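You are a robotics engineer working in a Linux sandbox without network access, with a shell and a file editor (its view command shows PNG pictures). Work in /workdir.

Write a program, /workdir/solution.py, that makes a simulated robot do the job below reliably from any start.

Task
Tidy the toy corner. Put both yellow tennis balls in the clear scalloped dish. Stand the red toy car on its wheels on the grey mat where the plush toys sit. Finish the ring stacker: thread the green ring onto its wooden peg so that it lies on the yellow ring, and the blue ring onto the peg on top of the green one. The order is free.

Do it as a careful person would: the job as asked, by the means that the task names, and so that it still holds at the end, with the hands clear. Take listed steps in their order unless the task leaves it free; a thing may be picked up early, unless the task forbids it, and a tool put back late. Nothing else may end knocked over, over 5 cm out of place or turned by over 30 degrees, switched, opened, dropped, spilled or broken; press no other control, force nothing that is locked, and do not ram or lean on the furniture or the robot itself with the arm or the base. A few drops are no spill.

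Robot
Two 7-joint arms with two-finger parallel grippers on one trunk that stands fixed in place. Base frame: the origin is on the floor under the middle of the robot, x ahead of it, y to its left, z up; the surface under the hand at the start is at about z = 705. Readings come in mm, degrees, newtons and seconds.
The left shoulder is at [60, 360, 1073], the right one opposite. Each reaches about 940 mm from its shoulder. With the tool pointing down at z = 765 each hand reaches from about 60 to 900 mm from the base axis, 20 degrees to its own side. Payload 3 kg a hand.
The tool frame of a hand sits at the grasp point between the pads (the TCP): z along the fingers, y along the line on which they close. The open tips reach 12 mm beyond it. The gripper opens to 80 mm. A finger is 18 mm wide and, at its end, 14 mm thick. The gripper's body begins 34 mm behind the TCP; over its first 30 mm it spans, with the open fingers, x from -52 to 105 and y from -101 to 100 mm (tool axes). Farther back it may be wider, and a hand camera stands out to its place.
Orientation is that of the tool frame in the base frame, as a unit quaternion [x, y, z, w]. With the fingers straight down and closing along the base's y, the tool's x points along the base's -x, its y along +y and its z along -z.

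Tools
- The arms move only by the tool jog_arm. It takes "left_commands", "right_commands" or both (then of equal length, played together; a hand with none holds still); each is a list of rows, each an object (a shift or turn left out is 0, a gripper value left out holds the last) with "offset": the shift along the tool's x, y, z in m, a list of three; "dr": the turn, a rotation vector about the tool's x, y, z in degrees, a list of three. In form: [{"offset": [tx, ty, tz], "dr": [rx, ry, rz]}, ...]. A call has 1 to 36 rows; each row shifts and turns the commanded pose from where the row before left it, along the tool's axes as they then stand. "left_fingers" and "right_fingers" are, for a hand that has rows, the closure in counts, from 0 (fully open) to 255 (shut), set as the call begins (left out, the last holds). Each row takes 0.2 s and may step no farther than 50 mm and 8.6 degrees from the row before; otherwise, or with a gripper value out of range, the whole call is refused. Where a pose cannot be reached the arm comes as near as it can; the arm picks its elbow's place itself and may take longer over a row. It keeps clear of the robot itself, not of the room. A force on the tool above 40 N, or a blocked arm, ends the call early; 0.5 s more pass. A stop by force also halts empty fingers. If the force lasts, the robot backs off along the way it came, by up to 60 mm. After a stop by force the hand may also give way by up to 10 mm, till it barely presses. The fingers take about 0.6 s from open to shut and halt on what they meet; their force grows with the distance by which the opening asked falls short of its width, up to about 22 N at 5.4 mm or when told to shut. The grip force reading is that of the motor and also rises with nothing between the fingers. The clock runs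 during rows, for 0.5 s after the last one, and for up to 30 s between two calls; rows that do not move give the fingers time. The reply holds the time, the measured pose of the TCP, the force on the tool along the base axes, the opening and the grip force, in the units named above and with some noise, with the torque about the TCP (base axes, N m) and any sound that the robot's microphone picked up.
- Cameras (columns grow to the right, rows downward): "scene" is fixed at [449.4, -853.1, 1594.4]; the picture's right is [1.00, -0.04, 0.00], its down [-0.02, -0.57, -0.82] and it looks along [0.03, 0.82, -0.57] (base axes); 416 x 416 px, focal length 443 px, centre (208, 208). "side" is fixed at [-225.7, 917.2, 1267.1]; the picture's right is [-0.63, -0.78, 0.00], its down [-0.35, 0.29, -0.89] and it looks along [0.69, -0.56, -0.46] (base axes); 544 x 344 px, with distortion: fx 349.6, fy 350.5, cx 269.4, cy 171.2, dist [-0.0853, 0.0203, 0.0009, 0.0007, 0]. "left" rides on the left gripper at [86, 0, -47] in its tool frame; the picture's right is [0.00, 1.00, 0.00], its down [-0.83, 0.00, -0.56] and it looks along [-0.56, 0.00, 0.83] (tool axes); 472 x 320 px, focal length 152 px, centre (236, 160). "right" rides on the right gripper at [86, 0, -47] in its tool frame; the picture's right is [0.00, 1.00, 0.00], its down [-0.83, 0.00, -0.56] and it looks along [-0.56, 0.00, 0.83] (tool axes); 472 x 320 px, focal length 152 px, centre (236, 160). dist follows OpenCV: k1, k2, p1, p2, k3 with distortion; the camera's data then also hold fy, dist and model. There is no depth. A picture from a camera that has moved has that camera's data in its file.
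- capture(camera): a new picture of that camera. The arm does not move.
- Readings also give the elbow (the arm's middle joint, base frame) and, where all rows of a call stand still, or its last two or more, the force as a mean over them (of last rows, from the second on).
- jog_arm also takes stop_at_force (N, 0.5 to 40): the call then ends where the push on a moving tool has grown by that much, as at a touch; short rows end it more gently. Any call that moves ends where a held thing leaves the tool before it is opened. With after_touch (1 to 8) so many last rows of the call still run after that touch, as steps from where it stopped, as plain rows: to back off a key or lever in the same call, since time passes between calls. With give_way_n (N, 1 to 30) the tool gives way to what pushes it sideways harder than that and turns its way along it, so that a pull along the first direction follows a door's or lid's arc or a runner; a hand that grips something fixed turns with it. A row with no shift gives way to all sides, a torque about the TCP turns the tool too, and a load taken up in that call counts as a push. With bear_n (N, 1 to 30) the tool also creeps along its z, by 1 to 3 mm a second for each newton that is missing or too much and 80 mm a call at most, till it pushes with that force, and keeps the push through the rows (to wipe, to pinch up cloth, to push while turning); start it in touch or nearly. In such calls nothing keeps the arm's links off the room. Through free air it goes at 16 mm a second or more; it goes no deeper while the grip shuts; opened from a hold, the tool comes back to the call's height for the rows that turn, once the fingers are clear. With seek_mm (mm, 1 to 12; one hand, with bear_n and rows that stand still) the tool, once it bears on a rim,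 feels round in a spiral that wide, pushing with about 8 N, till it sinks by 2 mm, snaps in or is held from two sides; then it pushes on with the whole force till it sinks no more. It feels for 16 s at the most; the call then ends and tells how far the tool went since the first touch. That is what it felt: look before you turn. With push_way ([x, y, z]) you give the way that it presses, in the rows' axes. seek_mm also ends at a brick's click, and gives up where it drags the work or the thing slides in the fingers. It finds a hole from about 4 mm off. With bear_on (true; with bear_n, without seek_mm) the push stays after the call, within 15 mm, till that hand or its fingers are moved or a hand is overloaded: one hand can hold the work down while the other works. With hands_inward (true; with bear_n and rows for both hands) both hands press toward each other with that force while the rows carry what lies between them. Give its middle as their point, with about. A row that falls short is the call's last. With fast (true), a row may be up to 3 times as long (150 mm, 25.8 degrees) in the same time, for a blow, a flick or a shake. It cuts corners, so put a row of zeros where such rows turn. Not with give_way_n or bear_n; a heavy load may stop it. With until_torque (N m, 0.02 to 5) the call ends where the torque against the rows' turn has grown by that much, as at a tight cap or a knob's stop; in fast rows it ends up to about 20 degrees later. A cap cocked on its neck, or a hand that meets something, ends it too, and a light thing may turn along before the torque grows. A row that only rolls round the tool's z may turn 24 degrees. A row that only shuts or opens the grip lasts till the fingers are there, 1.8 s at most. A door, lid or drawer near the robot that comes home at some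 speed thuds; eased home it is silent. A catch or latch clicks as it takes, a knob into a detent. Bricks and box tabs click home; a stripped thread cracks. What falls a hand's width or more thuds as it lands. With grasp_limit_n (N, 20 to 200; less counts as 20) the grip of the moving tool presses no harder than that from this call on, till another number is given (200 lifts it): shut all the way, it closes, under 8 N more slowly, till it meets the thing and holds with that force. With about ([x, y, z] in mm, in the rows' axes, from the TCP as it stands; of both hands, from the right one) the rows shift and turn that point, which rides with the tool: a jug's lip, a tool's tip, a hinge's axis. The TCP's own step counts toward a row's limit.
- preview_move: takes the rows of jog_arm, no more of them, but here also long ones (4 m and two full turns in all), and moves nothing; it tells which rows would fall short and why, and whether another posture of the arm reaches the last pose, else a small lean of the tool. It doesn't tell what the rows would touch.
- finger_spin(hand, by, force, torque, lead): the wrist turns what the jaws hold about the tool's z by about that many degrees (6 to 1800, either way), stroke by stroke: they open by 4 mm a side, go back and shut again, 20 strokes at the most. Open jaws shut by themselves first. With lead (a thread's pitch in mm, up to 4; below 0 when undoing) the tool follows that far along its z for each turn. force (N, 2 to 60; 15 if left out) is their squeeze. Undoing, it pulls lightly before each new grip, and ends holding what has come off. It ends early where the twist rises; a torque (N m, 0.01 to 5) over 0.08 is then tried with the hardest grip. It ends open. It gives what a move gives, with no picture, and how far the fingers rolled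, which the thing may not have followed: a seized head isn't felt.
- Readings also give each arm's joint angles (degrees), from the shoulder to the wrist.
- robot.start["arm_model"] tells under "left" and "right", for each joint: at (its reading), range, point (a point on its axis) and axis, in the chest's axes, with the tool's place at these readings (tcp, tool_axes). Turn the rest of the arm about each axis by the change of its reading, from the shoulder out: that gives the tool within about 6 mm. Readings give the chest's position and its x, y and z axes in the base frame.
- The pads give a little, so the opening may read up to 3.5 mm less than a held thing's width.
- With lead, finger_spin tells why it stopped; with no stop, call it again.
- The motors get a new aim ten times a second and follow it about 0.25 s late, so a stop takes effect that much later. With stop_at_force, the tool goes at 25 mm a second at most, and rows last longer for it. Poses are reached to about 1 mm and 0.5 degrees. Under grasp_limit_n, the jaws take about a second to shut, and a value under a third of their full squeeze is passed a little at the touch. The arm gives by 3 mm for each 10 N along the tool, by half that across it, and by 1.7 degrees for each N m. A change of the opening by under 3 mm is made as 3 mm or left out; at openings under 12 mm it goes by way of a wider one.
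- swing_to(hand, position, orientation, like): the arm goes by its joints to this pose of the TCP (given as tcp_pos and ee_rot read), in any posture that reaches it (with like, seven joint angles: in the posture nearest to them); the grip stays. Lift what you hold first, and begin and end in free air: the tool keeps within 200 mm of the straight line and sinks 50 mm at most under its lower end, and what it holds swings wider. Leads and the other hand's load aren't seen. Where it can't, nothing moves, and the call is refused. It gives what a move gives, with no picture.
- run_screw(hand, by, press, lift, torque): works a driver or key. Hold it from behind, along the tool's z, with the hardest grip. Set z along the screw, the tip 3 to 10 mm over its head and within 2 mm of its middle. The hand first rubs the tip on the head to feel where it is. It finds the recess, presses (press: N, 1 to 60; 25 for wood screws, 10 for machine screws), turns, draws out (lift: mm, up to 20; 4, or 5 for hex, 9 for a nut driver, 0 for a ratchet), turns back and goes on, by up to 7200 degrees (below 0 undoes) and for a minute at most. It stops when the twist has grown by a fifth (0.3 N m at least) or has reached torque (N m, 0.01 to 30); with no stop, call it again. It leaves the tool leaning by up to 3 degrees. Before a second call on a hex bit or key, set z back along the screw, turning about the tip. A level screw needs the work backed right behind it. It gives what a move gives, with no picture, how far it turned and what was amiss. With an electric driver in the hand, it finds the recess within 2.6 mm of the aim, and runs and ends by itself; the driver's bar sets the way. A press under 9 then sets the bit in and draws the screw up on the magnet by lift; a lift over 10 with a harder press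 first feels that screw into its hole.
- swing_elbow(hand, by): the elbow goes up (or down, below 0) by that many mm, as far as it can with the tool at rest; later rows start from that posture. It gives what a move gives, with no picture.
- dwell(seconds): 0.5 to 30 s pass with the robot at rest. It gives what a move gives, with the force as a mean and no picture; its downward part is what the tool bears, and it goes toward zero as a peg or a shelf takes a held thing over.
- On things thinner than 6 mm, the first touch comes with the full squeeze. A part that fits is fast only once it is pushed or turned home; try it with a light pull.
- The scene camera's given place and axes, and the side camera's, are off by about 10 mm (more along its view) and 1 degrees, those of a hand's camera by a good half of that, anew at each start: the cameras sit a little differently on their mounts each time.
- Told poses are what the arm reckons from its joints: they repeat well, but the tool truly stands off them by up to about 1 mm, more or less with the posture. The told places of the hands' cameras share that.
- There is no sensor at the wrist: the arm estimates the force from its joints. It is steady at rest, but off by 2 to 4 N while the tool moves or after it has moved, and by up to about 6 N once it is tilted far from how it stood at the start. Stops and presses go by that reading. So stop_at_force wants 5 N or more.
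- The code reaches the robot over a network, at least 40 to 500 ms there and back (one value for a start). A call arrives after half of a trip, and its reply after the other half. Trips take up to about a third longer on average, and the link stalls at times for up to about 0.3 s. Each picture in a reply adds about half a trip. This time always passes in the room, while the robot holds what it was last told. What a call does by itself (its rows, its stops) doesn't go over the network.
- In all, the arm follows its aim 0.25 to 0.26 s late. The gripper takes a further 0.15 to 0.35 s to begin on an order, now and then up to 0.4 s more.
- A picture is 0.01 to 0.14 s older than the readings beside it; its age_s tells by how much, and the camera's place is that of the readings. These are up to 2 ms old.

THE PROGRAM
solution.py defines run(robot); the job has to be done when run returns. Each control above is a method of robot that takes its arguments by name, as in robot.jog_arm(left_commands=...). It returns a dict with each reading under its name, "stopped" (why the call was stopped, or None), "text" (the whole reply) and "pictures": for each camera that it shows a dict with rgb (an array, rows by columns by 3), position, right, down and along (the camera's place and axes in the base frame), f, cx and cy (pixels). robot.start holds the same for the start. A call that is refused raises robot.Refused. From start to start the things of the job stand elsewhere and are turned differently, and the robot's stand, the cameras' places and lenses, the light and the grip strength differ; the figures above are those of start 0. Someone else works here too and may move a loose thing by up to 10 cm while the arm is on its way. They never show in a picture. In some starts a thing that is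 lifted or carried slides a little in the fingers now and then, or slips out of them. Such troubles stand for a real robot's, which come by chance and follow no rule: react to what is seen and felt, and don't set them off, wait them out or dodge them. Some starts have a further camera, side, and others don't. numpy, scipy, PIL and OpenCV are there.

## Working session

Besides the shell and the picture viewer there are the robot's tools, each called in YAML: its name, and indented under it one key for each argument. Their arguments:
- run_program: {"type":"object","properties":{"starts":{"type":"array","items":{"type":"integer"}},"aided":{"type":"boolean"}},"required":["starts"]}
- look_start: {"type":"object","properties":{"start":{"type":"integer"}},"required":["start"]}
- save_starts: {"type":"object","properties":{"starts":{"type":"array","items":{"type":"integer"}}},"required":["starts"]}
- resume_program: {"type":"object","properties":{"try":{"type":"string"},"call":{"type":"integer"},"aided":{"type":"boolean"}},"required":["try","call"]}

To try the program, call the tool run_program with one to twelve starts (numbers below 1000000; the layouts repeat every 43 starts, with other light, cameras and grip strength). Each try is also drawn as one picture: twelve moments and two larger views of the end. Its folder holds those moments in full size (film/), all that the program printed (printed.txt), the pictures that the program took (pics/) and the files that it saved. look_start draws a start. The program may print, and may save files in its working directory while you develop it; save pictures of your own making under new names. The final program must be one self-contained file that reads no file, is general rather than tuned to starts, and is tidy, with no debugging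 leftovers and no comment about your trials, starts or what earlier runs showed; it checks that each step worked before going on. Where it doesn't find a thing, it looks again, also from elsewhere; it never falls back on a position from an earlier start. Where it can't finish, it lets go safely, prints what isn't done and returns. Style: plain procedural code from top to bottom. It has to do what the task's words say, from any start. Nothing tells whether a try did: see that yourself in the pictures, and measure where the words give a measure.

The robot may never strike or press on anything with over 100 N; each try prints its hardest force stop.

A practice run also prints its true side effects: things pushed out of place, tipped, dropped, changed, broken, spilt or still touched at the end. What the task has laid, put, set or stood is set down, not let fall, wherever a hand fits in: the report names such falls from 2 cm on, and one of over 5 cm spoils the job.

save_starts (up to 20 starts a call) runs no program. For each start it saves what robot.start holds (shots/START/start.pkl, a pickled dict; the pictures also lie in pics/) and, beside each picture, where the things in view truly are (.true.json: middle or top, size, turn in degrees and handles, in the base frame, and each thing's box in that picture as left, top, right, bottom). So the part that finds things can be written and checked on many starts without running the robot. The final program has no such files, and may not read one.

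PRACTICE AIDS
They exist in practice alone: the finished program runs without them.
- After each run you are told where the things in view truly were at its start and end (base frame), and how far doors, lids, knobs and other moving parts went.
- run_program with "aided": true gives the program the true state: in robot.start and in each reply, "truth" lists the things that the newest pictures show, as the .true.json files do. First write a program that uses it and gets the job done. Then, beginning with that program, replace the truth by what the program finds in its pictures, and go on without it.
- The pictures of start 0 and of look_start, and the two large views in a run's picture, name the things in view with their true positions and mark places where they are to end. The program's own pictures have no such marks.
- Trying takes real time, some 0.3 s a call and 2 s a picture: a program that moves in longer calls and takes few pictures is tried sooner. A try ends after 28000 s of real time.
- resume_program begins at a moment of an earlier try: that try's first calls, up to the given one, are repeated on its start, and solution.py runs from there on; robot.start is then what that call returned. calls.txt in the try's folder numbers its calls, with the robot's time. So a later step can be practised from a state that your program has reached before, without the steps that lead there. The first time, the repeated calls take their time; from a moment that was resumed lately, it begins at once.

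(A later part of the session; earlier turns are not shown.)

```bash
cd /workdir; ls; ls dev dev/parts; cat dev/build.sh; md5sum solution.py /tmp/solution_final_b.py; wc -l dev/parts/*
```

```text
dev
pics
runs
shots
solution.py
start0
view
dev:
build.sh
col.py
debug.py
ed.py
geo.py
geo2.py
hm.py
kin.py
lib.py
mont.py
parts
probe1_body.py
probe2_body.py
replay.py
t_all.py
t_car.py
t_carplan.py
t_cars.py
t_clut.py
t_clut2.py
t_cover.py
t_curtain.py
t_dbg.py
t_edge.py
t_first.py
t_first2.py
t_gap.py
t_held.py
t_moves.py
t_noise.py
t_none.py
t_plan.py
t_prof.py
t_prof2.py
t_rest.py
t_roll.py
t_show.py
t_spheres.py
t_start.py
t_track.py
t_v.py
t_why.py
t_why2.py
t_why3.py
t_why4.py

dev/parts:
00_head.py
10_vision.py
20_track.py
30_room.py
40_plan.py
50_move.py
60_jobs.py
#!/bin/bash
cd /workdir/dev
if [ "$1" = clean ]; then cat parts/*.py > ../solution.py; else cat parts/*.py debug.py > ../solution.py; fi
if [ "$1" = drop ]; then sed -i "s/^_DROP=0/_DROP=${2:-0.4}/" ../solution.py; fi
python3 -m pyflakes ../solution.py 2>/dev/null | head; python3 -c "compile(open('/workdir/solution.py').read(),'s','exec')"; wc -l ../solution.py
5484043f364bc118fd4b03612379feaf  solution.py
5484043f364bc118fd4b03612379feaf  /tmp/solution_final_b.py
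  142 dev/parts/00_head.py
  329 dev/parts/10_vision.py
  137 dev/parts/20_track.py
  223 dev/parts/30_room.py
  238 dev/parts/40_plan.py
  198 dev/parts/50_move.py
  224 dev/parts/60_jobs.py
 1491 total
```

```bash
cd /workdir; cat dev/parts/00_head.py dev/parts/40_plan.py
```

```text
"""Tidy the toy corner: car onto the mat, green and blue ring onto the peg, both balls into the dish.

Lengths are in mm and angles in degrees, in the base frame. A hand pose is given by a heading and a
lean: the camera side of the hand faces the heading, and the fingers lean that way from the vertical.
"""
import cv2
import numpy as np
from scipy import ndimage
from scipy.spatial.distance import cdist
from scipy.spatial.transform import Rotation, Slerp

HANDS = ("left", "right")
OTHER = {"left": "right", "right": "left"}
UP = np.array([0.0, 0.0, 1.0])
TABLE = 705.0

BALL_RADIUS = 33.0
RING_RADIUS = {"green": 36.0, "blue": 30.0}
RING_THICKNESS = 18.0
RING_SEAT = {"green": TABLE + 79.0, "blue": TABLE + 97.0}
PEG_TOP = TABLE + 143.0
DISH_RIM, DISH_HEIGHT, DISH_FLOOR = 110.0, 29.0, 4.0
CAR_BODY = [(-60, 8), (-62, 14), (-62, 31), (-47, 34), (30, 34), (59, 31), (62, 20), (61, 8)]
CAR_CABIN = [(-47, 33), (-32, 59), (-27, 61), (9, 61), (15, 59), (32, 33)]
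CAR_MIDDLE, CAR_WIDTH, CAR_TRACK, CAR_AXLE, CAR_WHEEL = 31.0, 38.0, 62.0, 36.0, 16.0

# The room that each thing takes up: its height against the distance from its middle (for the car, its axis).
BULK = {"ball": [(0, 66), (17, 62), (28, 51), (34, 33)],
        "green": [(0, 18), (37, 18)],
        "blue": [(0, 18), (31, 18)],
        "stacker": [(0, 144), (10, 144), (11, 106), (31, 106), (49, 52), (61, 20)],
        "dish": [(0, 0), (72, 0), (73, 8), (102, 30), (114, 30)],
        "car": [(0, 62), (20, 62), (24, 35), (37, 33)]}

# The furniture, measured from the free corner of the mat, which lies in the corner of the room.
TABLE_FRONT, TABLE_LEFT, BACK_WALL, LEFT_WALL = -440.0, 400.0, 425.0, 520.0
CURTAIN, PLUSH_TOYS = (-55.0, 395.0), (250.0, 115.0)

# The fingers go in by ENTRY along themselves, from a pose HOVER higher up. The wrist lies WRIST behind the TCP.
ENTRY, HOVER, WRIST = 50.0, 100.0, 207.0
# A ring is threaded with the hand leaning so far that the peg passes in front of the palm.
RING_LEAN = 44.0
# How far a thing may sag in the fingers, beyond the usual margin, when it is carried over another.
SAG = {"car": 20.0, "green": 8.0, "blue": 8.0, "ball": 0.0}

# How much of a thing's outline has to be found in a picture for it to count as seen.
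LEAST_QUALITY = {"mat": 0.3, "dish": 0.42, "stacker": 0.55, "car": 0.6, "ball": 0.45, "green": 0.45, "blue": 0.55}

# The parts of the job in their order, each with what is printed if it stays undone.
JOBS = {"car": "the red car is not on the mat",
        "green": "the green ring is not on the peg",
        "blue": "the blue ring is not on the peg",
        "ball": "the two tennis balls are not both in the dish"}


# ---------------------------------------------------------------- geometry

def turn_z(angle):
    angle = np.radians(angle)
    c, s, o = np.cos(angle), np.sin(angle), np.zeros_like(angle)
    return np.stack([np.stack([c, -s, o], -1), np.stack([s, c, o], -1), np.stack([o, o, o + 1], -1)], -2)


def turn_by(vector):
    return Rotation.from_rotvec(vector).as_matrix()


def hand_rotation(heading, lean):
    lean = np.radians(lean)
    c, s, o = np.cos(lean), np.sin(lean), np.zeros_like(lean)
    return turn_z(heading) @ np.stack([np.stack([c, o, s], -1), np.stack([o, o - 1, o], -1),
                                       np.stack([s, o, -c], -1)], -2)


def cross_matrix(vectors):
    return np.cross(np.eye(3), vectors[..., None, :])


def heading_of(vector):
    return np.degrees(np.arctan2(vector[..., 1], vector[..., 0]))


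def wrap(angle):
    return (angle + 180.0) % 360.0 - 180.0


def angle_between(rot, other):
    return np.degrees(Rotation.from_matrix(rot.T @ other).magnitude())


def apart(a, b):
    return np.hypot(a[..., 0] - b[..., 0], a[..., 1] - b[..., 1])


def circle(count):
    angles = np.arange(count) * 2 * np.pi / count
    return np.column_stack([np.cos(angles), np.sin(angles)])


def grid(*axes):
    return np.stack(np.meshgrid(*axes, indexing="ij"), -1).astype(float)


def lathe(profile, count=48):
    return np.array([(r * c, r * s, z) for r, z in profile for c, s in circle(count)])


def extrude(profile, low, high):
    return np.array([(x, y, z - CAR_MIDDLE) for x, z in profile for y in (low, high)], float)


def ring_points(radius, height=0.0):
    half = RING_THICKNESS / 2
    angles = np.radians(np.linspace(-90, 90, 9))
    return lathe(zip(radius - half + half * np.cos(angles), height + half * np.sin(angles)))


def build_shapes():
    """Each shape is a list of convex coloured parts, and a list of plain parts that may hide them."""
    angles = np.radians(np.linspace(-90, 90, 21))
    wheels = [extrude(circle(14) * CAR_WHEEL + (x, CAR_WHEEL), y * CAR_WIDTH / 2, y * CAR_TRACK / 2)
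              for x in (-CAR_AXLE, CAR_AXLE) for y in (-1, 1)]
    return {"ball": ([lathe(BALL_RADIUS * np.column_stack([np.cos(angles), np.sin(angles)]), 40)], []),
            "green": ([ring_points(RING_RADIUS["green"])], []),
            "blue": ([ring_points(RING_RADIUS["blue"])], []),
            "stacker": ([ring_points(54, -18), ring_points(48, 0), ring_points(42, 18)],
                        [lathe([(11, 27), (11, 102)], 10)]),
            "car": ([extrude(part, -CAR_WIDTH / 2, CAR_WIDTH / 2) for part in (CAR_BODY, CAR_CABIN)], wheels)}


SHAPES = build_shapes()
MIDDLE_HEIGHT = {"ball": BALL_RADIUS, "green": RING_THICKNESS / 2, "blue": RING_THICKNESS / 2,
                 "stacker": 43.0, "car": CAR_MIDDLE, "dish": DISH_HEIGHT}

# The grids on which free space is worked out.
MAP_CELL = 4.0
MAP = grid(np.arange(-320, 1280, MAP_CELL), np.arange(-1000, 1040, MAP_CELL))
MAP_LEVELS = (8, 14, 19, 25, 31, 36, 44, 53, 63, 68, 80, 94, 107, 125, 146, 170, 280, 430, 2000)
MAP_RADII = np.array([12, 15, 19, 24, 30, 37, 47, 56, 66, 80, 96, 120])
VOXELS = grid(np.arange(200, 1160, 8), np.arange(-904, 1000, 8), TABLE + np.arange(12, 160, 12))


# ---------------------------------------------------------------- planning

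def make_grip(use, heading, lean, offset, widths, opening=80.0, skew=0.0, doubt=0.0):
    """A way to hold a thing, in the thing's own level axes. It serves to place it, to shift it or to drag it.

    Widths are the openings that show a good hold. With a skew the fingers come at the thing askance, and
    turn it by that much as they close. Doubt is the cost of a hold that is less sure than the usual ones.
    """
    return {"use": use, "rot": hand_rotation(float(heading + skew), float(lean)), "offset": np.array(offset, float),
            "widths": (np.min(widths) - 7, np.max(widths) + 4), "opening": opening, "skew": float(skew),
            "cost": doubt + (8 + abs(skew) / 6 if skew else 0)}


def drag_grips(end):
    """Holds on one end of the car: on the tip of its body, on its cabin, across its axle, or on one wheel."""
    heading, low = 90 + 90 * end, CAR_WHEEL + 3.5 - CAR_MIDDLE
    grips = [make_grip("drag", heading, 46, (end * 70, 0, low + 7), (CAR_WIDTH, CAR_TRACK), doubt=14)]
    for lean in (21, 30, 38, 46):
        grips += [make_grip("drag", heading, lean, (end * 18 - 8, 0, 21), CAR_WIDTH, skew=skew, doubt=9)
                  for skew in (0, -18, 18)]
        grips += [make_grip("drag", heading, lean, (end * (CAR_AXLE + 4), 0, low), CAR_TRACK, skew=skew)
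                  for skew in (0, -13, 13)]
        grips += [make_grip("drag", -90 * side, lean, (end * CAR_AXLE, side * 35, low), 2 * CAR_WHEEL, opening=55.0)
                  for side in (-1, 1)]
    return grips


def grips_for(kind):
    if kind == "ball":
        return [make_grip("place", heading, lean, -4 * hand_rotation(heading, lean)[:, 2], (35, 2 * BALL_RADIUS),
                          doubt=max(0, lean - 50)) for heading in range(0, 360, 15) for lean in (0, 15, 30, 45, 58)]
    if kind in RING_SEAT:
        return [make_grip("place" if lean == RING_LEAN else "shift", heading, lean,
                          turn_z(heading) @ (-lean / 22, 0, 7.3), 2 * RING_RADIUS[kind])
                for lean, step in ((RING_LEAN, 10), (20, 20), (0, 20)) for heading in range(0, 360, step)]
    grips = [make_grip("place", heading, lean, turn_z(heading) @ (-3, 0, 7 + lean / 6), CAR_WIDTH)
             for heading in (0, 180) for lean in (0, 12, 24, 35, 43, 49)]
    grips += [make_grip("shift", heading, lean, turn_z(heading) @ (-3, 0, 10 + lean / 6), CAR_WIDTH, skew=skew)
              for heading in (0, 180) for lean in (24, 35, 43, 49) for skew in (-36, -27, -16, 16, 27, 36)]
    return grips + drag_grips(-1) + drag_grips(1)


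def grip_pose(thing, grip):
    return thing["pos"] + thing["rot"] @ grip["offset"], thing["rot"] @ grip["rot"]


def grasp_options(world, side, thing, grips, floors, haste):
    """Each grip and posture in which this arm can come down on the thing. Haste is the cost of a degree of travel."""
    arm = world["arms"][side]
    pos, rot = map(np.array, zip(*(grip_pose(thing, grip) for grip in grips)))
    hands = np.array([hand_spheres(grip["opening"]) for grip in grips])
    way = pos[:, None] - np.linspace(0, ENTRY, 4)[:, None] * rot[:, None, :, 2]
    tight = tightness(floors, place_spheres(hands[:, None], way, rot[:, None])).max(1)
    skews = np.array([grip["skew"] for grip in grips])
    turned = thing["rot"] @ turn_z(skews)
    loads = place_spheres(load_spheres(thing["kind"]), thing["pos"], turned)
    tight += np.where(skews == 0, 0, tightness(floors, loads)) + [grip["cost"] for grip in grips]
    rise, walled = lift_over(floors, place_spheres(hands, way[:, -1], rot), 40, 14)
    rise, tight = np.maximum(HOVER, rise), tight + 4 * walled
    usable = np.flatnonzero(np.isfinite(tight) & (rise < 400) & (np.linalg.norm(pos - arm["points"][0], axis=1) < 950))
    if not len(usable):
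        return []
    index, angles = find_postures(arm, pos[usable], rot[usable])
    if not len(index):
        return []
    index = usable[index]
    way = np.hstack([way[index, ::3], way[index, -1:] + rise[index, None, None] * [[0.3], [0.65], [1.0]] * UP])
    postures, followed = trace(arm, angles, way, np.repeat(rot[index, None], way.shape[1], 1))
    swing = np.abs(postures[:, -1] - joints(world, side)).max(1)
    costs = tight[index] + strain(arm, floors, postures).max(1) + haste * swing
    return [{"grip": grips[i], "angles": posture[0], "hover": posture[-1], "cost": cost, "pos": pos[i], "rot": rot[i],
             "spheres": np.vstack([place_spheres(hands[i], pos[i], rot[i]), loads[i]]), "axis": turned[i, :, 0]}
            for i, posture, cost, good in zip(index, postures, costs, followed) if good and np.isfinite(cost)]


def make_target(use, floors, places, costs, above=18.0, back=0.0):
    """Places for a thing's middle. The carry ends so far above and behind the place; floors are for the hand there."""
    return {"use": use, "floors": floors, "places": places, "costs": costs, "above": above, "back": back}


def final_target(world, thing, floors):
    """Where the thing is to end."""
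    kind = thing["kind"]
    if kind == "car":
        offsets = grid(np.arange(95, 160, 10), np.arange(105, 330, 15), [TABLE + CAR_MIDDLE]).reshape(-1, 3)
        costs = np.clip(140 - offsets[:, 0], 0, None) / 25 + np.clip(150 - offsets[:, 1], 0, None) / 25
        return make_target("place", floors, world["corner"] * (1, 1, 0) + offsets, costs)
    if kind == "ball":
        radii, angles, gaps = grid((20, 36, 48, 58, 66), np.radians(np.arange(0, 360, 15)), (1, 6, 11)).reshape(-1, 3).T
        offsets = np.column_stack([radii * np.cos(angles), radii * np.sin(angles), gaps])
        places = world["things"]["dish"]["pos"] * (1, 1, 0) + (TABLE + DISH_FLOOR + BALL_RADIUS) * UP + offsets
        costs = np.abs(radii - 38) / 12 + gaps / 3
        for other in real_things(world):
            if other is not thing and other["kind"] != "dish":
                room = apart(places, other["pos"]) - BALL_RADIUS - BULK[other["kind"]][-1][0]
                costs = costs + np.clip(13 - room, 0, None) / 2 + 100 * (room < 2)
        return make_target("place", floors, places, costs, 38.0)
    stacker = world["things"]["stacker"]
    seat = stacker["pos"] * (1, 1, 0) + RING_SEAT[kind] * UP
    floors = floor_maps(world, thing, stacker, world["things"].get("green"))
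    return make_target("place", floors, seat[None], np.zeros(1), PEG_TOP + 24 - seat[2], 80.0)


def spare_target(world, thing, floors, use, wish):
    """Free places on the table where the thing can be put down and taken anew, the nearer to the wish the better."""
    height = TABLE + MIDDLE_HEIGHT[thing["kind"]]
    places = grid(np.arange(330, 930, 15), np.arange(-700, 800, 15), [height]).reshape(-1, 3)
    places = places[on_table(world, places, 110)]
    if "dish" in world["things"]:
        places = places[apart(places, world["things"]["dish"]["pos"]) > DISH_RIM]
    tight = [lift_needed(floors, np.column_stack([places, np.full(len(places), radius)])[:, None], 0) > 0
             for radius in (55, 80, 120)]
    costs = 100 * tight[0] + 3 * tight[1] + 1.5 * tight[2]
    if use == "drag":
        return make_target(use, floors, places, costs + np.clip(apart(places, wish) - 90, 0, None) / 30)
    return dict(make_target(use, floors, places, costs + apart(places, wish) / 50), taker=nearest_arm(world, wish))


def nearest_arm(world, place):
    return min(world["arms"].values(), key=lambda arm: apart(arm["points"][0], place))


def stretch_to_lift(arm, places, axes):
    """How far from the shoulder the wrist has to go to take a car that stands so by its body."""
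    toward = places - arm["points"][0]
    outward = axes * np.sign(np.sum(axes * toward, 1, keepdims=True))
    return np.linalg.norm(toward - 150 * outward + 160 * UP, axis=1)


def draw(world, costs, count):
    odds = np.exp(-(costs - costs.min()) / 2.5) + 0.02 * (costs < costs.min() + 20)
    return world["dice"].choice(len(costs), count, p=odds / odds.sum())


def plan_carry(world, side, thing, options, target, floors):
    """The cheapest of many paths on which the hand, from one of the options, brings the thing over a place."""
    arm, dice, middle, count, steps = world["arms"][side], world["dice"], thing["pos"], 4000, 33
    start_costs = np.array([option["cost"] for option in options])
    start, goal = draw(world, start_costs, count), draw(world, target["costs"], count)
    turn = np.round(dice.uniform(-1, 1, count) * dice.choice((0, 45, 110, 200), count, p=(0.1, 0.25, 0.35, 0.3)))
    bow = dice.choice((0, -0.15, 0.15, -0.35, 0.35), count, p=(0.5, 0.125, 0.125, 0.125, 0.125))
    pos, rot, angles, spheres, axes = (np.array([option[key] for option in options])
                                       for key in ("pos", "rot", "angles", "spheres", "axis"))
    again = (dice.random(count) < 0.02) & ("aim" in thing)
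    if again.any():
        place, heading = thing["aim"]
        goal[again] = np.linalg.norm(target["places"] - dice.normal(place, 5, (again.sum(), 1, 3)), axis=2).argmin(1)
        turn[again] = wrap(dice.normal(heading, 4, again.sum()) - heading_of(rot[start[again], :, 0]))
    spheres = spheres - (*middle, 0)
    ends = place_spheres(spheres[start], target["places"][goal], turn_z(turn))
    costs = start_costs[start] + target["costs"][goal] + np.abs(turn) / 70 + 2 * np.abs(bow)
    costs += tightness(target["floors"], ends[:, :-1] if thing["kind"] == "ball" else ends)
    costs += apart(target["places"][goal], middle) / 250
    dragged = target["use"] == "drag"
    if thing["kind"] == "car" and target["use"] != "place":
        axes = (turn_z(turn) @ axes[start, :, None])[..., 0]
        costs += np.clip(stretch_to_lift(target.get("taker", arm), target["places"][goal], axes) - 610, 0, None) / 10
    wrists = target["places"][goal] + (turn_z(turn) @ (pos - WRIST * rot[:, :, 2] - middle)[start, :, None])[..., 0]
    stretch = np.clip(np.linalg.norm(wrists - arm["points"][0], axis=1) - 740, 0, None) / 6
    kept = np.argsort(costs + stretch + dice.uniform(0, 6, count) - 20 * again)[:500]
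    kept = kept[costs[kept] < 90]
    if not len(kept):
        return None
    start, places, turn, bow, costs = start[kept], target["places"][goal[kept]], turn[kept], bow[kept], costs[kept]
    pos, rot, angles = pos[start], rot[start], angles[start]

    share = np.linspace(0, 1, steps)
    turns = turn_z(turn[:, None] * share)
    ahead = turn_z(heading_of(rot[:, :, 0]) + turn)[:, :, 0]
    chord = (places - target["back"] * ahead - middle) * (1, 1, 0)
    bulge = bow[:, None] * np.cross(UP, chord)
    path = middle + share[:, None] * chord[:, None] + np.sin(np.pi * share)[:, None] * bulge[:, None]
    bodies = place_spheres(spheres[start, None], path, turns)
    if dragged:
        costs += tightness(floors, bodies[:, 2:]).max(1)
    else:
        lowest = TABLE + MIDDLE_HEIGHT[thing["kind"]] + 18
        lift, walled = lift_over(floors, bodies - (0, 0, SAG[thing["kind"]], 0), 14, 0)
        lift[:, :2] = np.where(lift[:, :2] > 1000, 0, lift[:, :2])
        lift, costs = np.maximum(lift, lowest - middle[2]), costs + 1.5 * walled.sum(1)
        lift[:, 0] = np.maximum(lift[:, 0], 0)
        lift[:, -1] = np.maximum(lift[:, -1], places[:, 2] + target["above"] - middle[2])
        stride = np.maximum(np.linalg.norm(chord, axis=1), 40) / (steps - 1)
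        spread = np.maximum(np.abs(np.subtract.outer(np.arange(steps), np.arange(steps))) - 1, 0)
        lift = (lift[:, None] - 1.5 * stride[:, None, None] * spread).max(2)
        path = path + np.minimum(lift, 400)[..., None] * UP
        costs += np.where(lift.max(1) < 350, (path[..., 2] - lowest).mean(1) * (stride * steps + 100) / 7000, np.inf)
        costs += (path[..., 2].max(1) - places[:, 2] - target["above"]) / 10
    costs += np.where(on_table(world, path[:, 4:], 40).all(1), 0, 10)

    rots = turns @ rot[:, None]
    path = path + (turns @ (pos - middle)[:, None, :, None])[..., 0]
    over = path[:, -1] + target["back"] * ahead
    down = places + (turns[:, -1] @ (pos - middle)[..., None])[..., 0]
    last = np.stack([over, (over + down) / 2, down, down - ENTRY * rots[:, -1, :, 2]], 1)
    way, way_rots = np.hstack([path[:, ::2], last]), np.hstack([rots[:, ::2], rots[:, [-1] * 4]])
    postures, followed = trace(arm, angles, way, way_rots)
    costs = np.where(followed, costs + strain(arm, floors, postures).max(1), np.inf)
    best = costs.argmin()
    if not np.isfinite(costs[best]):
        return None
    return {"side": side, "option": options[start[best]], "cost": costs[best], "place": places[best],
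            "path": list(zip(path[best], rots[best]))}


def choose_plan(thing, plans):
    """The cheapest plan. Later plans for the thing try its end again."""
    plan = min(filter(None, plans), key=lambda plan: plan["cost"], default=None)
    if plan is not None:
        thing["aim"] = plan["place"], heading_of(plan["path"][-1][1][:, 0])
    return plan


def plan_pick(world, thing, haste):
    """How to take the thing: straight to where it belongs if an arm can do that, else to a handier place."""
    floors = floor_maps(world, thing)
    final = final_target(world, thing, floors)
    options = {side: grasp_options(world, side, thing, grips_for(thing["kind"]), floors, haste) for side in HANDS}
    plans = []
    for use, serving, extra in (("place", ("place",), 0), ("shift", ("place", "shift"), 12 + 8 * thing["shifts"]),
                                ("drag", ("drag",), 15 + 30 * thing["shifts"])):
        for side in 3 * HANDS:
            usable = [option for option in options[side] if option["grip"]["use"] in serving]
            if not usable or any(plan["cost"] < extra + min(option["cost"] for option in usable) + 3 for plan in plans):
                continue
            wish = thing["pos"] if use == "drag" else final["places"][final["costs"].argmin()]
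            wish = wish + world["dice"].normal(0, 10 + 25 * thing["shifts"], 3)
            target = final if use == "place" else spare_target(world, thing, floors, use, wish)
            plan = plan_carry(world, side, thing, usable, target, floors)
            if plan is not None:
                plans.append(dict(plan, cost=plan["cost"] + extra, use=use, wish=wish))
    return choose_plan(thing, plans)


def in_dish(world, ball):
    return "dish" in world["things"] and apart(ball["pos"], world["things"]["dish"]["pos"]) < DISH_RIM - 25
```

```bash
cd /workdir; cat dev/parts/50_move.py dev/parts/60_jobs.py
```

```text
# ---------------------------------------------------------------- moving

def send(world, tool, **arguments):
    """Make a call and keep its readings. Returns why it ended early, or None."""
    robot, load = world["robot"], world["load"]
    try:
        world["reading"] = getattr(robot, tool)(**arguments)
    except robot.Refused as refusal:
        return str(refusal) or "refused"
    stopped = world["reading"]["stopped"]
    if stopped and "left the tool" in stopped:
        world["reading"] = robot.dwell(seconds=0.8)
    if load is not None:
        pos, rot = hand_pose(world, load["side"])
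        load["thing"].update(pos=pos + rot @ load["pos"], rot=rot @ load["rot"])
    return stopped


def set_fingers(world, side, opening):
    if abs(world["reading"][side + "_width"] - opening) > 2:
        send(world, "jog_arm", **{side + "_commands": [{}], side + "_fingers": round(255 * (1 - opening / 80))})


def glide(world, side, poses, stride=16.0, **options):
    """Move the tool evenly along straight pieces through the poses. Tells whether it got to the end."""
    positions, rots = map(np.array, zip(hand_pose(world, side), *poses))
    turns = np.degrees(Rotation.from_matrix(rots[:-1].swapaxes(1, 2) @ rots[1:]).magnitude())
    shifts = np.linalg.norm(np.diff(positions, axis=0), axis=1)
    times = np.r_[0, np.cumsum(np.maximum(shifts / stride, turns / 5) + 1e-4)]
    ticks = np.linspace(0, times[-1], int(times[-1]) + 2)[1:]
    positions = np.column_stack([np.interp(ticks, times, axis) for axis in positions.T])
    points = list(zip(positions, Slerp(times, Rotation.from_matrix(rots))(ticks).as_matrix()))
    while points:
        part, points = [hand_pose(world, side)] + points[:36], points[36:]
        rows = [{"offset": ((end - start) @ before / 1000).tolist(),
                 "dr": Rotation.from_matrix(before.T @ after).as_rotvec(degrees=True).tolist()}
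                for (start, before), (end, after) in zip(part, part[1:])]
        stopped = send(world, "jog_arm", **{side + "_commands": rows}, **options)
        pos, rot = hand_pose(world, side)
        if stopped or np.linalg.norm(pos - part[-1][0]) > 6 or angle_between(rot, part[-1][1]) > 3:
            return False
    return True


def back_away(world, side, rise=HOVER):
    """Draw the fingers back along themselves, then lift the hand."""
    pos, rot = hand_pose(world, side)
    back = pos - ENTRY * rot[:, 2]
    return glide(world, side, [(back, rot), (back + rise * UP, rot)])


def plan_route(world, side, goal):
    """Postures that lead the empty hand to the goal, clear of the room and of the other arm."""
    arm, dice, start, count = world["arms"][side], world["dice"], joints(world, side), 240
    ends = np.array([start, goal])
    pos, rot, _, _ = forward(arm, ends)
    raised = solve_joints(arm, np.column_stack([pos[:, :2], np.maximum(pos[:, 2], TABLE + 290)]), rot, ends, 12)[0]
    inner = np.where(dice.random((count, 1, 1)) < 0.5, ends, raised)
    middle = inner.mean(1) + dice.normal(0, 1, (count, 7)) * dice.choice((0, 10, 25, 45), (count, 1))
    middle = np.clip(middle, arm["range"][0] + 15, arm["range"][1] - 15)
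    routes = np.stack([np.tile(start, (count, 1)), inner[:, 0], middle, inner[:, 1], np.tile(goal, (count, 1))], 1)
    moves = np.diff(routes, axis=1)
    postures = routes[:, :-1, None] + np.linspace(0.1, 1, 10)[:, None] * moves[:, :, None]
    spheres, floors = body_spheres(arm, postures), floor_maps(world)
    height = (spheres[..., 2] - spheres[..., 3]).min(-1) - TABLE
    gap = least_gap(spheres, body_spheres(world["arms"][OTHER[side]], joints(world, OTHER[side])))
    risk = sum(weight * ((lift_needed(floors, spheres, margin) > 0) | (height < margin + 15) | (gap < margin))
               for margin, weight in ((6, 400), (25, 8), (50, 2)))
    lengths = np.linalg.norm(moves, axis=2)
    costs = ((1 + risk.mean(2)) * lengths).sum(1)
    best = costs.argmin()
    if (risk[best] * (lengths[best] > 1)[:, None] >= 400).sum() > 2:
        return None
    straight = np.allclose(routes[best, 2], inner[best].mean(0))
    return [posture for index, posture in enumerate(routes[best]) if not (straight and index == 2)]


def travel(world, side, goal):
    """Swing the arm to a posture, in legs that are short enough to stay on the planned way."""
    route = plan_route(world, side, goal)
    if route is None:
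        return False
    for start, end in zip(route, route[1:]):
        legs = int(np.ceil(np.abs(end - start).max() / 65 - 0.01))
        for leg in range(legs):
            angles = start + (end - start) * (leg + 1) / legs
            pos, rot, _, _ = forward(world["arms"][side], angles)
            stopped = send(world, "swing_to", hand=side, position=pos.tolist(),
                           orientation=Rotation.from_matrix(rot).as_quat().tolist(), like=angles.tolist())
            if stopped or np.abs(joints(world, side) - angles).max() > 50:
                return False
    return True


def choose_rest_postures(world):
    """Each arm waits high up in front of its own shoulder, with hand and elbow clear of the wall."""
    left = world["arms"]["left"]["points"][0, 1] if world["corner"] is None else world["corner"][1] + LEFT_WALL - 150
    for side, y in (("left", min(480.0, left)), ("right", -500.0)):
        arm = world["arms"][side]
        _, angles = find_postures(arm, np.array([[360.0, y, TABLE + 390]]), hand_rotation(180.0, 0.0)[None])
        arm["rest"] = angles[np.abs(angles[:, [2, 4, 6]]).sum(1).argmin()]
        world["arms"][OTHER[side]]["neighbour"] = body_spheres(arm, arm["rest"])


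def park(world, side):
    arm = world["arms"][side]
    if np.linalg.norm(hand_pose(world, side)[0] - forward(arm, arm["rest"])[0]) < 40:
        return True
    return travel(world, side, arm["rest"]) or travel(world, side, arm["rest"])


# ---------------------------------------------------------------- looking

def see_ring(world, view):
    """Measure where the held ring sits in the fingers."""
    load = world["load"]
    ring, (pos, rot) = load["thing"], hand_pose(world, load["side"])
    fits = [fit_outline(world, view, ring["kind"], ring["pos"] + rot @ slide, ring["rot"], (8.0, 8.0, 8.0))
            for slide in grid((0, -8, 8), [0], (0, -8, 8)).reshape(-1, 3)]
    fit = max(filter(None, fits), key=lambda fit: fit["quality"], default=None)
    if fit is not None and fit["quality"] > 0.5:
        load["pos"], ring["pos"] = (fit["pos"] - pos) @ rot, fit["pos"]


def look(world, camera):
    view = make_view(world, camera, world["robot"].capture(camera=camera)["pictures"][camera])
    if world["load"] is not None:
        thing = world["load"]["thing"]
        if camera == world["load"]["side"] and thing["kind"] in RING_SEAT:
            see_ring(world, view)
        held = silhouette(world, view, sum(SHAPES[thing["kind"]], []), thing["pos"], thing["rot"])
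        view["hidden"] |= ndimage.binary_dilation(held, iterations=6)
    study(world, view)
    return view


def look_at(world, spot, sides=HANDS, heading=None, distance=330.0):
    """Bring a hand's camera over a spot of the table and take a picture."""
    headings, leans, slants = grid(np.arange(0, 360, 30), (34, 12), (0, 1)).reshape(-1, 3).T
    rot, floors, choices = hand_rotation(headings, leans), floor_maps(world), []
    wish = world["dice"].uniform(0, 360) if heading is None else heading
    for side in sides:
        arm = world["arms"][side]
        inward = (arm["points"][0] - spot) * (1, 1, 0) / apart(arm["points"][0], spot)
        pos = np.r_[spot[:2], TABLE + distance] + 150 * slants[:, None] * inward - rot @ (86, 0, -47)
        index, angles = find_postures(arm, pos, rot)
        costs = strain(arm, floors, angles) + 3 * slants[index] + np.abs(wrap(headings[index] - wish)) / 25
        costs += np.abs(angles - joints(world, side)).max(1) / 100
        costs += np.where(lift_needed(floors, body_spheres(arm, angles), 35) > 0, np.inf, 0)
        choices += [(cost, side, posture) for cost, posture in zip(costs, angles) if np.isfinite(cost)]
    for _, side, posture in sorted(choices, key=lambda choice: choice[0])[:2]:
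        if park(world, OTHER[side]) and travel(world, side, posture):
            return look(world, side)
    return None


def survey(world):
    """Look over the table with both hands, from several headings, which also calibrates their cameras."""
    pictures = world["robot"].start["pictures"]
    for camera in sorted(pictures, key=lambda camera: camera not in HANDS):
        study(world, make_view(world, camera, pictures[camera]))
    for side, stops in (("right", ((500, -500, 270), (650, -380, 180), (480, -260, 90))),
                        ("left", ((500, -250, 270), (660, -30, 180), (480, 150, 90)))):
        for x, y, heading in stops:
            choose_rest_postures(world)
            y += 200 if world["corner"] is None else world["corner"][1]
            look_at(world, np.array([x, min(y, 120) if side == "right" else max(y, -120), TABLE]), [side], heading)
    choose_rest_postures(world)


def search(world, kind, count=1):
    """Look over the whole table, nearest to the last mishap first, till enough things of the kind are known."""
    spots = grid((330, 560, 790), np.arange(-750, 900, 240), [TABLE]).reshape(-1, 3)
    spots = spots[on_table(world, spots)]
    spots = spots[np.argsort(apart(spots, world["mishap"]))]
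    for spot in [world["mishap"], *spots[:14]]:
        if sum(track["kind"] == kind for track in world["tracks"]) >= count:
            return True
        look_at(world, spot)
        look(world, "scene")
    return False


def forget(world, thing):
    world["tracks"] = [track for track in world["tracks"] if track is not thing]
    world["mishap"] = thing["pos"]
    rank_tracks(world)


def check_on(world, thing):
    """Look at the thing from near by, twice if need be. If it isn't there, forget it."""
    for distance in (270.0, 340.0):
        if not thing["checked"]:
            look_at(world, thing["pos"], distance=distance)
    if not thing["checked"]:
        forget(world, thing)


# ---------------------------------------------------------------- handling

def approach(world, thing):
    """Bring a hand over the thing, planning anew after each look till the plan fits where the hand is."""
    looked = None
    for haste in (0.01, 0.08, 0.08, 0.08):
        plan = plan_pick(world, thing, haste)
        if plan is None:
            look_at(world, thing["pos"])
            return None
        side, hover = plan["side"], plan["option"]["hover"]
        pos, rot, _, _ = forward(world["arms"][side], hover)
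        near = np.abs(joints(world, side) - hover).max() < 35 and apart(pos, hand_pose(world, side)[0]) < 40
        if looked == side and near:
            return plan if glide(world, side, [(pos, rot)]) else None
        set_fingers(world, side, 80)
        if not (park(world, OTHER[side]) and travel(world, side, hover)):
            continue
        if look(world, side) is not thing["view"]:
            thing["checked"] = False
            return None
        looked = side
    return None


def grasp(world, thing, plan):
    """Come down to the thing, look once more, and close the fingers on it. Tells whether it is held."""
    side, option = plan["side"], plan["option"]
    grip = option["grip"]
    set_fingers(world, side, grip["opening"])
    arrived = glide(world, side, [(option["pos"] - ENTRY * option["rot"][:, 2], option["rot"])], 5.0, stop_at_force=8)
    seen = arrived and look(world, side) is thing["view"]
    pos, rot = grip_pose(thing, grip)
    if not seen or np.linalg.norm(pos - option["pos"]) > 12 or angle_between(rot, option["rot"]) > 12:
        glide(world, side, [forward(world["arms"][side], option["hover"])[:2]])
        return False
    glide(world, side, [(pos - 0.8 * ENTRY * rot[:, 2], rot), (pos, rot)], 5.0, stop_at_force=6)
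    if np.linalg.norm(hand_pose(world, side)[0] - pos) < 4:
        set_fingers(world, side, 0)
        if grip["widths"][0] < world["reading"][side + "_width"] < grip["widths"][1]:
            tcp, tool = hand_pose(world, side)
            thing["rot"] = thing["rot"] @ turn_z(grip["skew"])
            world["load"] = {"side": side, "thing": thing, "grip": grip,
                             "pos": (pos - tcp) @ tool * (1, 0, 1) - thing["rot"] @ grip["offset"] @ rot,
                             "rot": rot.T @ thing["rot"]}
            return True
    set_fingers(world, side, grip["opening"])
    back_away(world, side)
    thing["checked"] = False
    return False


def holding(world):
    load = world["load"]
    return world["reading"][load["side"] + "_width"] > load["grip"]["widths"][0] - 6


def carry(world, use, wish):
    """Bring the held thing over its target and look at both. Returns the place to lower it to, or None."""
    load = world["load"]
    side, thing, place, paused = load["side"], load["thing"], None, False
    for _ in range(7):
        floors = floor_maps(world, thing)
        target = final_target(world, thing, floors) if use == "place" else spare_target(world, thing, floors, use, wish)
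        if place is not None:
            costs = target["costs"] + np.linalg.norm(target["places"] - place, axis=1) / 2
            nearest = target["places"][costs.argmin()]
            if apart(nearest, place) < 20:
                return nearest
        pos, rot = hand_pose(world, side)
        spheres = np.vstack([place_spheres(hand_spheres(load["grip"]["opening"]), pos, rot),
                             place_spheres(load_spheres(thing["kind"]), thing["pos"], thing["rot"])])
        option = {"angles": joints(world, side), "cost": 0.0, "pos": pos, "rot": rot, "spheres": spheres,
                  "axis": thing["rot"][:, 0]}
        plan = choose_plan(thing, [plan_carry(world, side, thing, [option], target, floors) for _ in range(2)])
        if plan is None:
            return None
        far = [pose for pose in plan["path"] if apart(pose[0], plan["path"][-1][0]) > 170]
        pause = use == "place" and len(far) > 8 and not paused
        arrived = glide(world, side, far if pause else plan["path"], 8.0 if use == "drag" else 16.0)
        if not holding(world):
            return None
        if use == "drag":
            return thing["pos"]
        paused = paused or pause
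        look(world, "scene" if pause else side)
        place = plan["place"] if arrived and not pause else None
    return None


def centre_over(world, place):
    side, thing = world["load"]["side"], world["load"]["thing"]
    pos, rot = hand_pose(world, side)
    if apart(place, thing["pos"]) > 1.0 and holding(world):
        glide(world, side, [(pos + (place - thing["pos"]) * (1, 1, 0), rot)], 12.0)


def lower(world, place):
    """Centre the held thing over the place and lower it till it bears there. If it doesn't, lift it again."""
    side, thing = world["load"]["side"], world["load"]["thing"]
    is_ring, is_soft = thing["kind"] in RING_SEAT, thing["kind"] == "ball"
    centre_over(world, place)
    if is_ring and holding(world):
        look(world, side)
        centre_over(world, place)
    pos, rot = hand_pose(world, side)
    bottom = pos + place - (0 if is_soft else 14) * UP - thing["pos"]
    for allowance in (5, 18 if is_ring else 24):
        if not holding(world) or (glide(world, side, [(bottom, rot)], 4.0, stop_at_force=5.5) and not is_soft):
            break
        if holding(world) and thing["pos"][2] < place[2] + allowance:
            return True
    if holding(world):
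        glide(world, side, [(pos, rot)], 10.0)
    return False


def let_go(world, rest=None):
    """Open the fingers, take the hand away and look at what has become of the thing."""
    load = world["load"]
    side, thing, dropped = load["side"], load["thing"], not holding(world)
    world["load"] = None
    rest = float(rest_height(world, thing["kind"], thing["pos"])) if rest is None else rest
    anchor_anew(world, thing, np.r_[thing["pos"][:2], rest], rest)
    heading = heading_of(thing["rot"][:, 0]) if thing["kind"] == "car" else 0.0
    thing.update(rot=turn_z(heading), checked=False, close=None)
    set_fingers(world, side, load["grip"]["opening"])
    back_away(world, side)
    if dropped:
        send(world, "dwell", seconds=2.0)
    look(world, side)


def move_thing(world, thing):
    """Take the thing and put it where it belongs, or on the way there. Failing that, set it down elsewhere."""
    plan = approach(world, thing)
    if plan is None or not grasp(world, thing, plan):
        return
    thing["shifts"] = 0 if plan["use"] == "place" else thing["shifts"] + 1
    for attempt in range(3 if plan["use"] == "drag" else 6):
        use, wish = (plan["use"], plan["wish"]) if attempt < 3 else ("shift", thing["pos"])
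        place = carry(world, use, wish)
        if place is not None and (use == "drag" or lower(world, place)):
            return let_go(world, RING_SEAT.get(thing["kind"]) if use == "place" else None)
        if not holding(world):
            return let_go(world)
    pos, rot = hand_pose(world, plan["side"])
    glide(world, plan["side"], [(np.r_[pos[:2], TABLE + 10], rot)], 4.0, stop_at_force=5.5)
    let_go(world)


# ---------------------------------------------------------------- the job

def in_place(world, thing):
    kind = thing["kind"]
    if kind == "ball":
        return in_dish(world, thing)
    if kind == "car":
        return world["corner"] is not None and (thing["pos"] - world["corner"])[:2].min() > 80
    stacker = world["things"].get("stacker")
    seated = abs(thing["pos"][2] - RING_SEAT[kind]) < 8
    return seated and stacker is not None and apart(thing["pos"], stacker["pos"]) < 15


def things_of(world, kind):
    return world["balls"] if kind == "ball" else [world["things"][kind]] if kind in world["things"] else []


def is_done(world, kind):
    """Whether the things of a kind have been seen where they belong. A seated blue ring hides the green one."""
    if kind == "green" and any(in_place(world, ring) for ring in things_of(world, "blue")):
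        return True
    things = things_of(world, kind)
    return len(things) == 1 + (kind == "ball") and all(thing["checked"] and in_place(world, thing) for thing in things)


def work_on(world, kind):
    """Take the next step of one part of the job: find what is missing, check what is unsure, or move a thing."""
    home = {"car": "mat", "ball": "dish"}.get(kind, "stacker")
    if not search(world, home):
        return
    things = [thing for thing in things_of(world, kind) if not (thing["checked"] and in_place(world, thing))]
    if not things:
        search(world, kind, 1 + (kind == "ball"))
    elif not things[0]["checked"]:
        check_on(world, things[0])
    elif home != "mat" and not world["things"][home]["checked"]:
        check_on(world, world["things"][home])
    else:
        move_thing(world, things[world["dice"].integers(len(things))])


def make_world(robot):
    start = robot.start
    return {"robot": robot, "reading": start, "arms": {side: make_arm(start, side) for side in HANDS}, "load": None,
            "mounts": {camera: np.zeros(6) for camera in start["pictures"]}, "wood": {}, "anchors": [], "sightings": [],
            "tracks": [], "things": {}, "balls": [], "corner": None, "mishap": np.array([560.0, 0.0, TABLE]),
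            "views": [], "free votes": np.zeros(VOXELS.shape[:-1], int), "full votes": np.zeros(VOXELS.shape[:-1], int),
            "dice": np.random.default_rng(0)}


def run(robot):
    """Work through the parts of the job, setting aside one that stalls; then look at everything once more."""
    world = make_world(robot)
    survey(world)
    steps, reviewed = dict.fromkeys(JOBS, 0), False
    while True:
        waiting = [kind for kind in JOBS if not is_done(world, kind) and steps[kind] < 16
                   and (kind != "blue" or is_done(world, "green"))]
        if waiting:
            kind = min(waiting, key=lambda kind: steps[kind] // 4)
            steps[kind] += 1
            work_on(world, kind)
        elif not reviewed:
            reviewed = True
            for thing in real_things(world):
                thing["checked"] = False
        else:
            break
    for side in HANDS:
        park(world, side)
    for kind, complaint in JOBS.items():
        if not is_done(world, kind):
            print("Not done:", complaint)
```

```bash
cd /workdir; dev/build.sh; cat dev/debug.py; ls runs | tail -15
```

```text
1590 ../solution.py


# ================================================================ DEBUG (practice only)
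import time as _time, pickle as _pickle
np.set_printoptions(suppress=True, precision=1, linewidth=200)
_NM={'ball':'tennis ball','green':'green stacking ring','blue':'blue stacking ring','car':'toy car','stacker':'ring stacker','dish':'clear scalloped dish'}
_D={'n':0,'log':open('log.txt','w'),'pics':[],'calls':0,'last':{}}
def _p(*a, loud=False):
    print(*a, file=_D['log'], flush=True)
    if loud: print(*a)
_send0=send
_DROP=0
_rng=np.random.default_rng(int(_time.time()*1e3)%100000)
def _send(world, tool, **a):
    l=world['load']
    if _DROP and l is not None and tool=='jog_arm' and l['grip']['use']!='drag' and l['side']+'_fingers' not in a:
        key=l['side']+'_commands'; rows=a.get(key,[]); k=l['thing']['kind']
        if len(rows)>4 and _D.setdefault('drops',{}).get(k,0)<1+(k=='ball') and _rng.random()<_DROP:
            _D['drops'][k]=_D['drops'].get(k,0)+1; n=int(_rng.integers(1,len(rows)-2))
            r=_send0(world,tool,**dict(a,**{key:rows[:n]}))
            if r: return r
            _p('t%.0f DROP'%world['reading']['t'],k,l['thing']['pos'].round(),loud=True)
            wd=min(80,(70 if k=='ball' else world['reading'][l['side']+'_width'])+7)
            _send0(world,tool,**{key:rows[n:n+3],l['side']+'_fingers':round(255*(1-wd/80))})
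            _send0(world,tool,**{key:[{}],l['side']+'_fingers':255})
            return 'by as much as was asked'
    return _send0(world,tool,**a)
def send(world, tool, **a):
    r=_send(world, tool, **a); R=world['reading']; _D['calls']+=1
    side=a.get('hand') or ('left' if 'left_commands' in a else 'right')
    _p('  #%d t%.0f'%(_D['calls'],R['t']),tool,side[0],len(a.get(side+'_commands',[])) or '',a.get(side+'_fingers',''),'p',np.array(R[side+'_tcp_pos']),'q',np.round(R[side+'_joint angles']).astype(int).tolist(),
       ('dq %.0f'%np.abs(np.array(a['like'])-R[side+'_joint angles']).max()) if 'like' in a else '','F',R[side+'_force'],'w',R[side+'_width'],(r or '')[:150],R.get('heard') or '')
    if r and 'by as much as was asked' not in r: _p('t%.0f STOP'%R['t'],tool,(world['load']['thing']['kind']+' z%.0f'%(world['load']['thing']['pos'][2]-705)) if world['load'] else '',r.split('): ')[-1][:50],loud=True)
    return r
def _truth(T,t):
    L=[u for u in T if u['name']==_NM.get(t['kind']) and 'centre' in u]
    return min(L,key=lambda u:np.linalg.norm(np.array(u['centre'])-t['pos']),default=None)
_note=note_fits
def note_fits(world,view,kind,fits):
    view.setdefault('fits',[]).extend((kind,f) for f in fits)
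    return _note(world,view,kind,fits)
_see=see_ring
def see_ring(world,view):
    l=world['load']; p0,r0=l['pos'].copy(),l['rot'].copy(); _see(world,view)
    _p('    load',l['thing']['kind'],'was',p0,'now',l['pos'],'' if np.abs(p0-l['pos']).max()>0 else 'NOFIT')
class _Robot:
    def __init__(s,r): s.r=r
    def __getattr__(s,k): return getattr(s.r,k)
    def capture(s,camera):
        r=s.r.capture(camera=camera); _D['calls']+=1; _D['n']+=1; _D['truth']=r.get('truth',[]); _D['pic']=r['pictures'][camera]; return r
_look=look
def look(world,camera):
    v=_look(world,camera); T=_D['truth']; out=[]
    for t in world['tracks']:
        if t['view'] is v or is_held(world,t):
            u=_truth(T,t); f=[f for k,f in v.get('fits',[]) if k==t['kind'] and apart(f['pos'],t['pos'])<50]
            real=any(t is x for x in real_things(world)) or t is world['things'].get('mat')
            s='%s%s'%(t['kind'][:2],'' if real else '?')+('H' if is_held(world,t) else '')+('(q%.2f d%.0f)'%(f[0]['quality'],f[0]['distance']) if f else '')
            if u is not None:
                s+=str((t['pos']-u['centre'])[:3 if is_held(world,t) else 2])
                if t['kind']=='car': s+='y%.0f'%(wrap(2*(heading_of(t['rot'][:,0])-u['yaw']))/2)
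                if u.get('tilt',0)>2 and t['kind']!='ball': s+='tilt%d'%u['tilt']
            else: s+='@'+str(t['pos'].round())
            out.append(s)
    _p(' #%d look'%_D['calls'],_D['n'],camera,' '.join(out))
    for u in T:
        if 'centre' in u and u['name']!='tennis ball' and 'wheels' not in u['name']:
            o=_D['last'].get(u['name']); _D['last'][u['name']]=u['centre']
            if o is not None and np.linalg.norm(np.array(o)-u['centre'])>2.5: _p('      moved',u['name'],o,'->',u['centre'])
    _D['pics'].append((camera,_D['pic'],{k:x for k,x in world['reading'].items() if k not in('pictures','text','truth')},T,{k:x.copy() for k,x in world['mounts'].items()},world['corner'],
        None if world['load'] is None else dict(world['load'],thing={k:world['load']['thing'][k] for k in('kind','pos','rot')})))
    return v
def _wrap(name,show,loud=False):
    f=globals()[name]
    def g(*a,**k):
        t=_time.process_time(); r=f(*a,**k); s=show(a,r)
        if s: _p('t%.0f'%a[0]['reading']['t'],name,s,'(%.1fs)'%(_time.process_time()-t),loud=loud and (loud is True or loud(r)))
        return r
    globals()[name]=g
_wrap('plan_pick',lambda a,r:'%s@%s '%(a[1]['kind'],a[1]['pos'].round())+('NONE' if r is None else '%s %s c%.1f head %.0f lean %.0f -> %s'%(r['side'],r['use'],r['cost'],heading_of(r['option']['rot'][:,0]),np.degrees(np.arccos(min(1,-r['option']['rot'][2,2]))),r['place'].round())),lambda r:r is None)
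_wrap('plan_route',lambda a,r:'NONE' if r is None else '',True)
_wrap('approach',lambda a,r:a[1]['kind']+' FAILED' if r is None else '',True)
_wrap('grasp',lambda a,r:'%s %s %s %s'%(a[1]['kind'],a[2]['side'],a[2]['use'],r),lambda r:not r)
_wrap('carry',lambda a,r:'%s %s'%(a[1],r),lambda r:r is None)
_wrap('lower',lambda a,r:'%s z %.1f'%(r,a[0]['load']['thing']['pos'][2]-a[1][2]),lambda r:not r)
_wrap('glide',lambda a,r:'' if r else 'short by %s'%(hand_pose(a[0],a[1])[0]-a[2][-1][0]))
_wrap('check_on',lambda a,r:'%s %s'%(a[1]['kind'],a[1]['checked']))
_wrap('forget',lambda a,r:'%s@%s'%(a[1]['kind'],a[1]['pos'].round()),True)
_wrap('survey',lambda a,r:' '.join('%s %s %s'%(c,m[:3],np.degrees(m[3:]).round(2)) for c,m in a[0]['mounts'].items())+' corner %s'%a[0]['corner'])
_make=make_world
def make_world(robot):
    _D['world']=_make(robot); return _D['world']
_run=run
def run(robot):
    try: _run(_Robot(robot))
    finally:
        w=_D['world']; _p('end t%.0f pics %d cpu %.0f'%(w['reading']['t'],_D['n'],_time.process_time()),loud=True)
        _p(' '.join('%s %s %s'%(c,m[:3],np.degrees(m[3:]).round(2)) for c,m in w['mounts'].items()))
        _pickle.dump(_D['pics'],open('pics.pkl','wb')); np.save('heights.npy',height_map(w,()).astype(np.int16))
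025_start208
025_start209
025_start80
027_start42
027_start61
027_start62
027_start64
027_start65
027_start66
027_start67
027_start68
027_start69
027_start70
027_start71
027_start72
```

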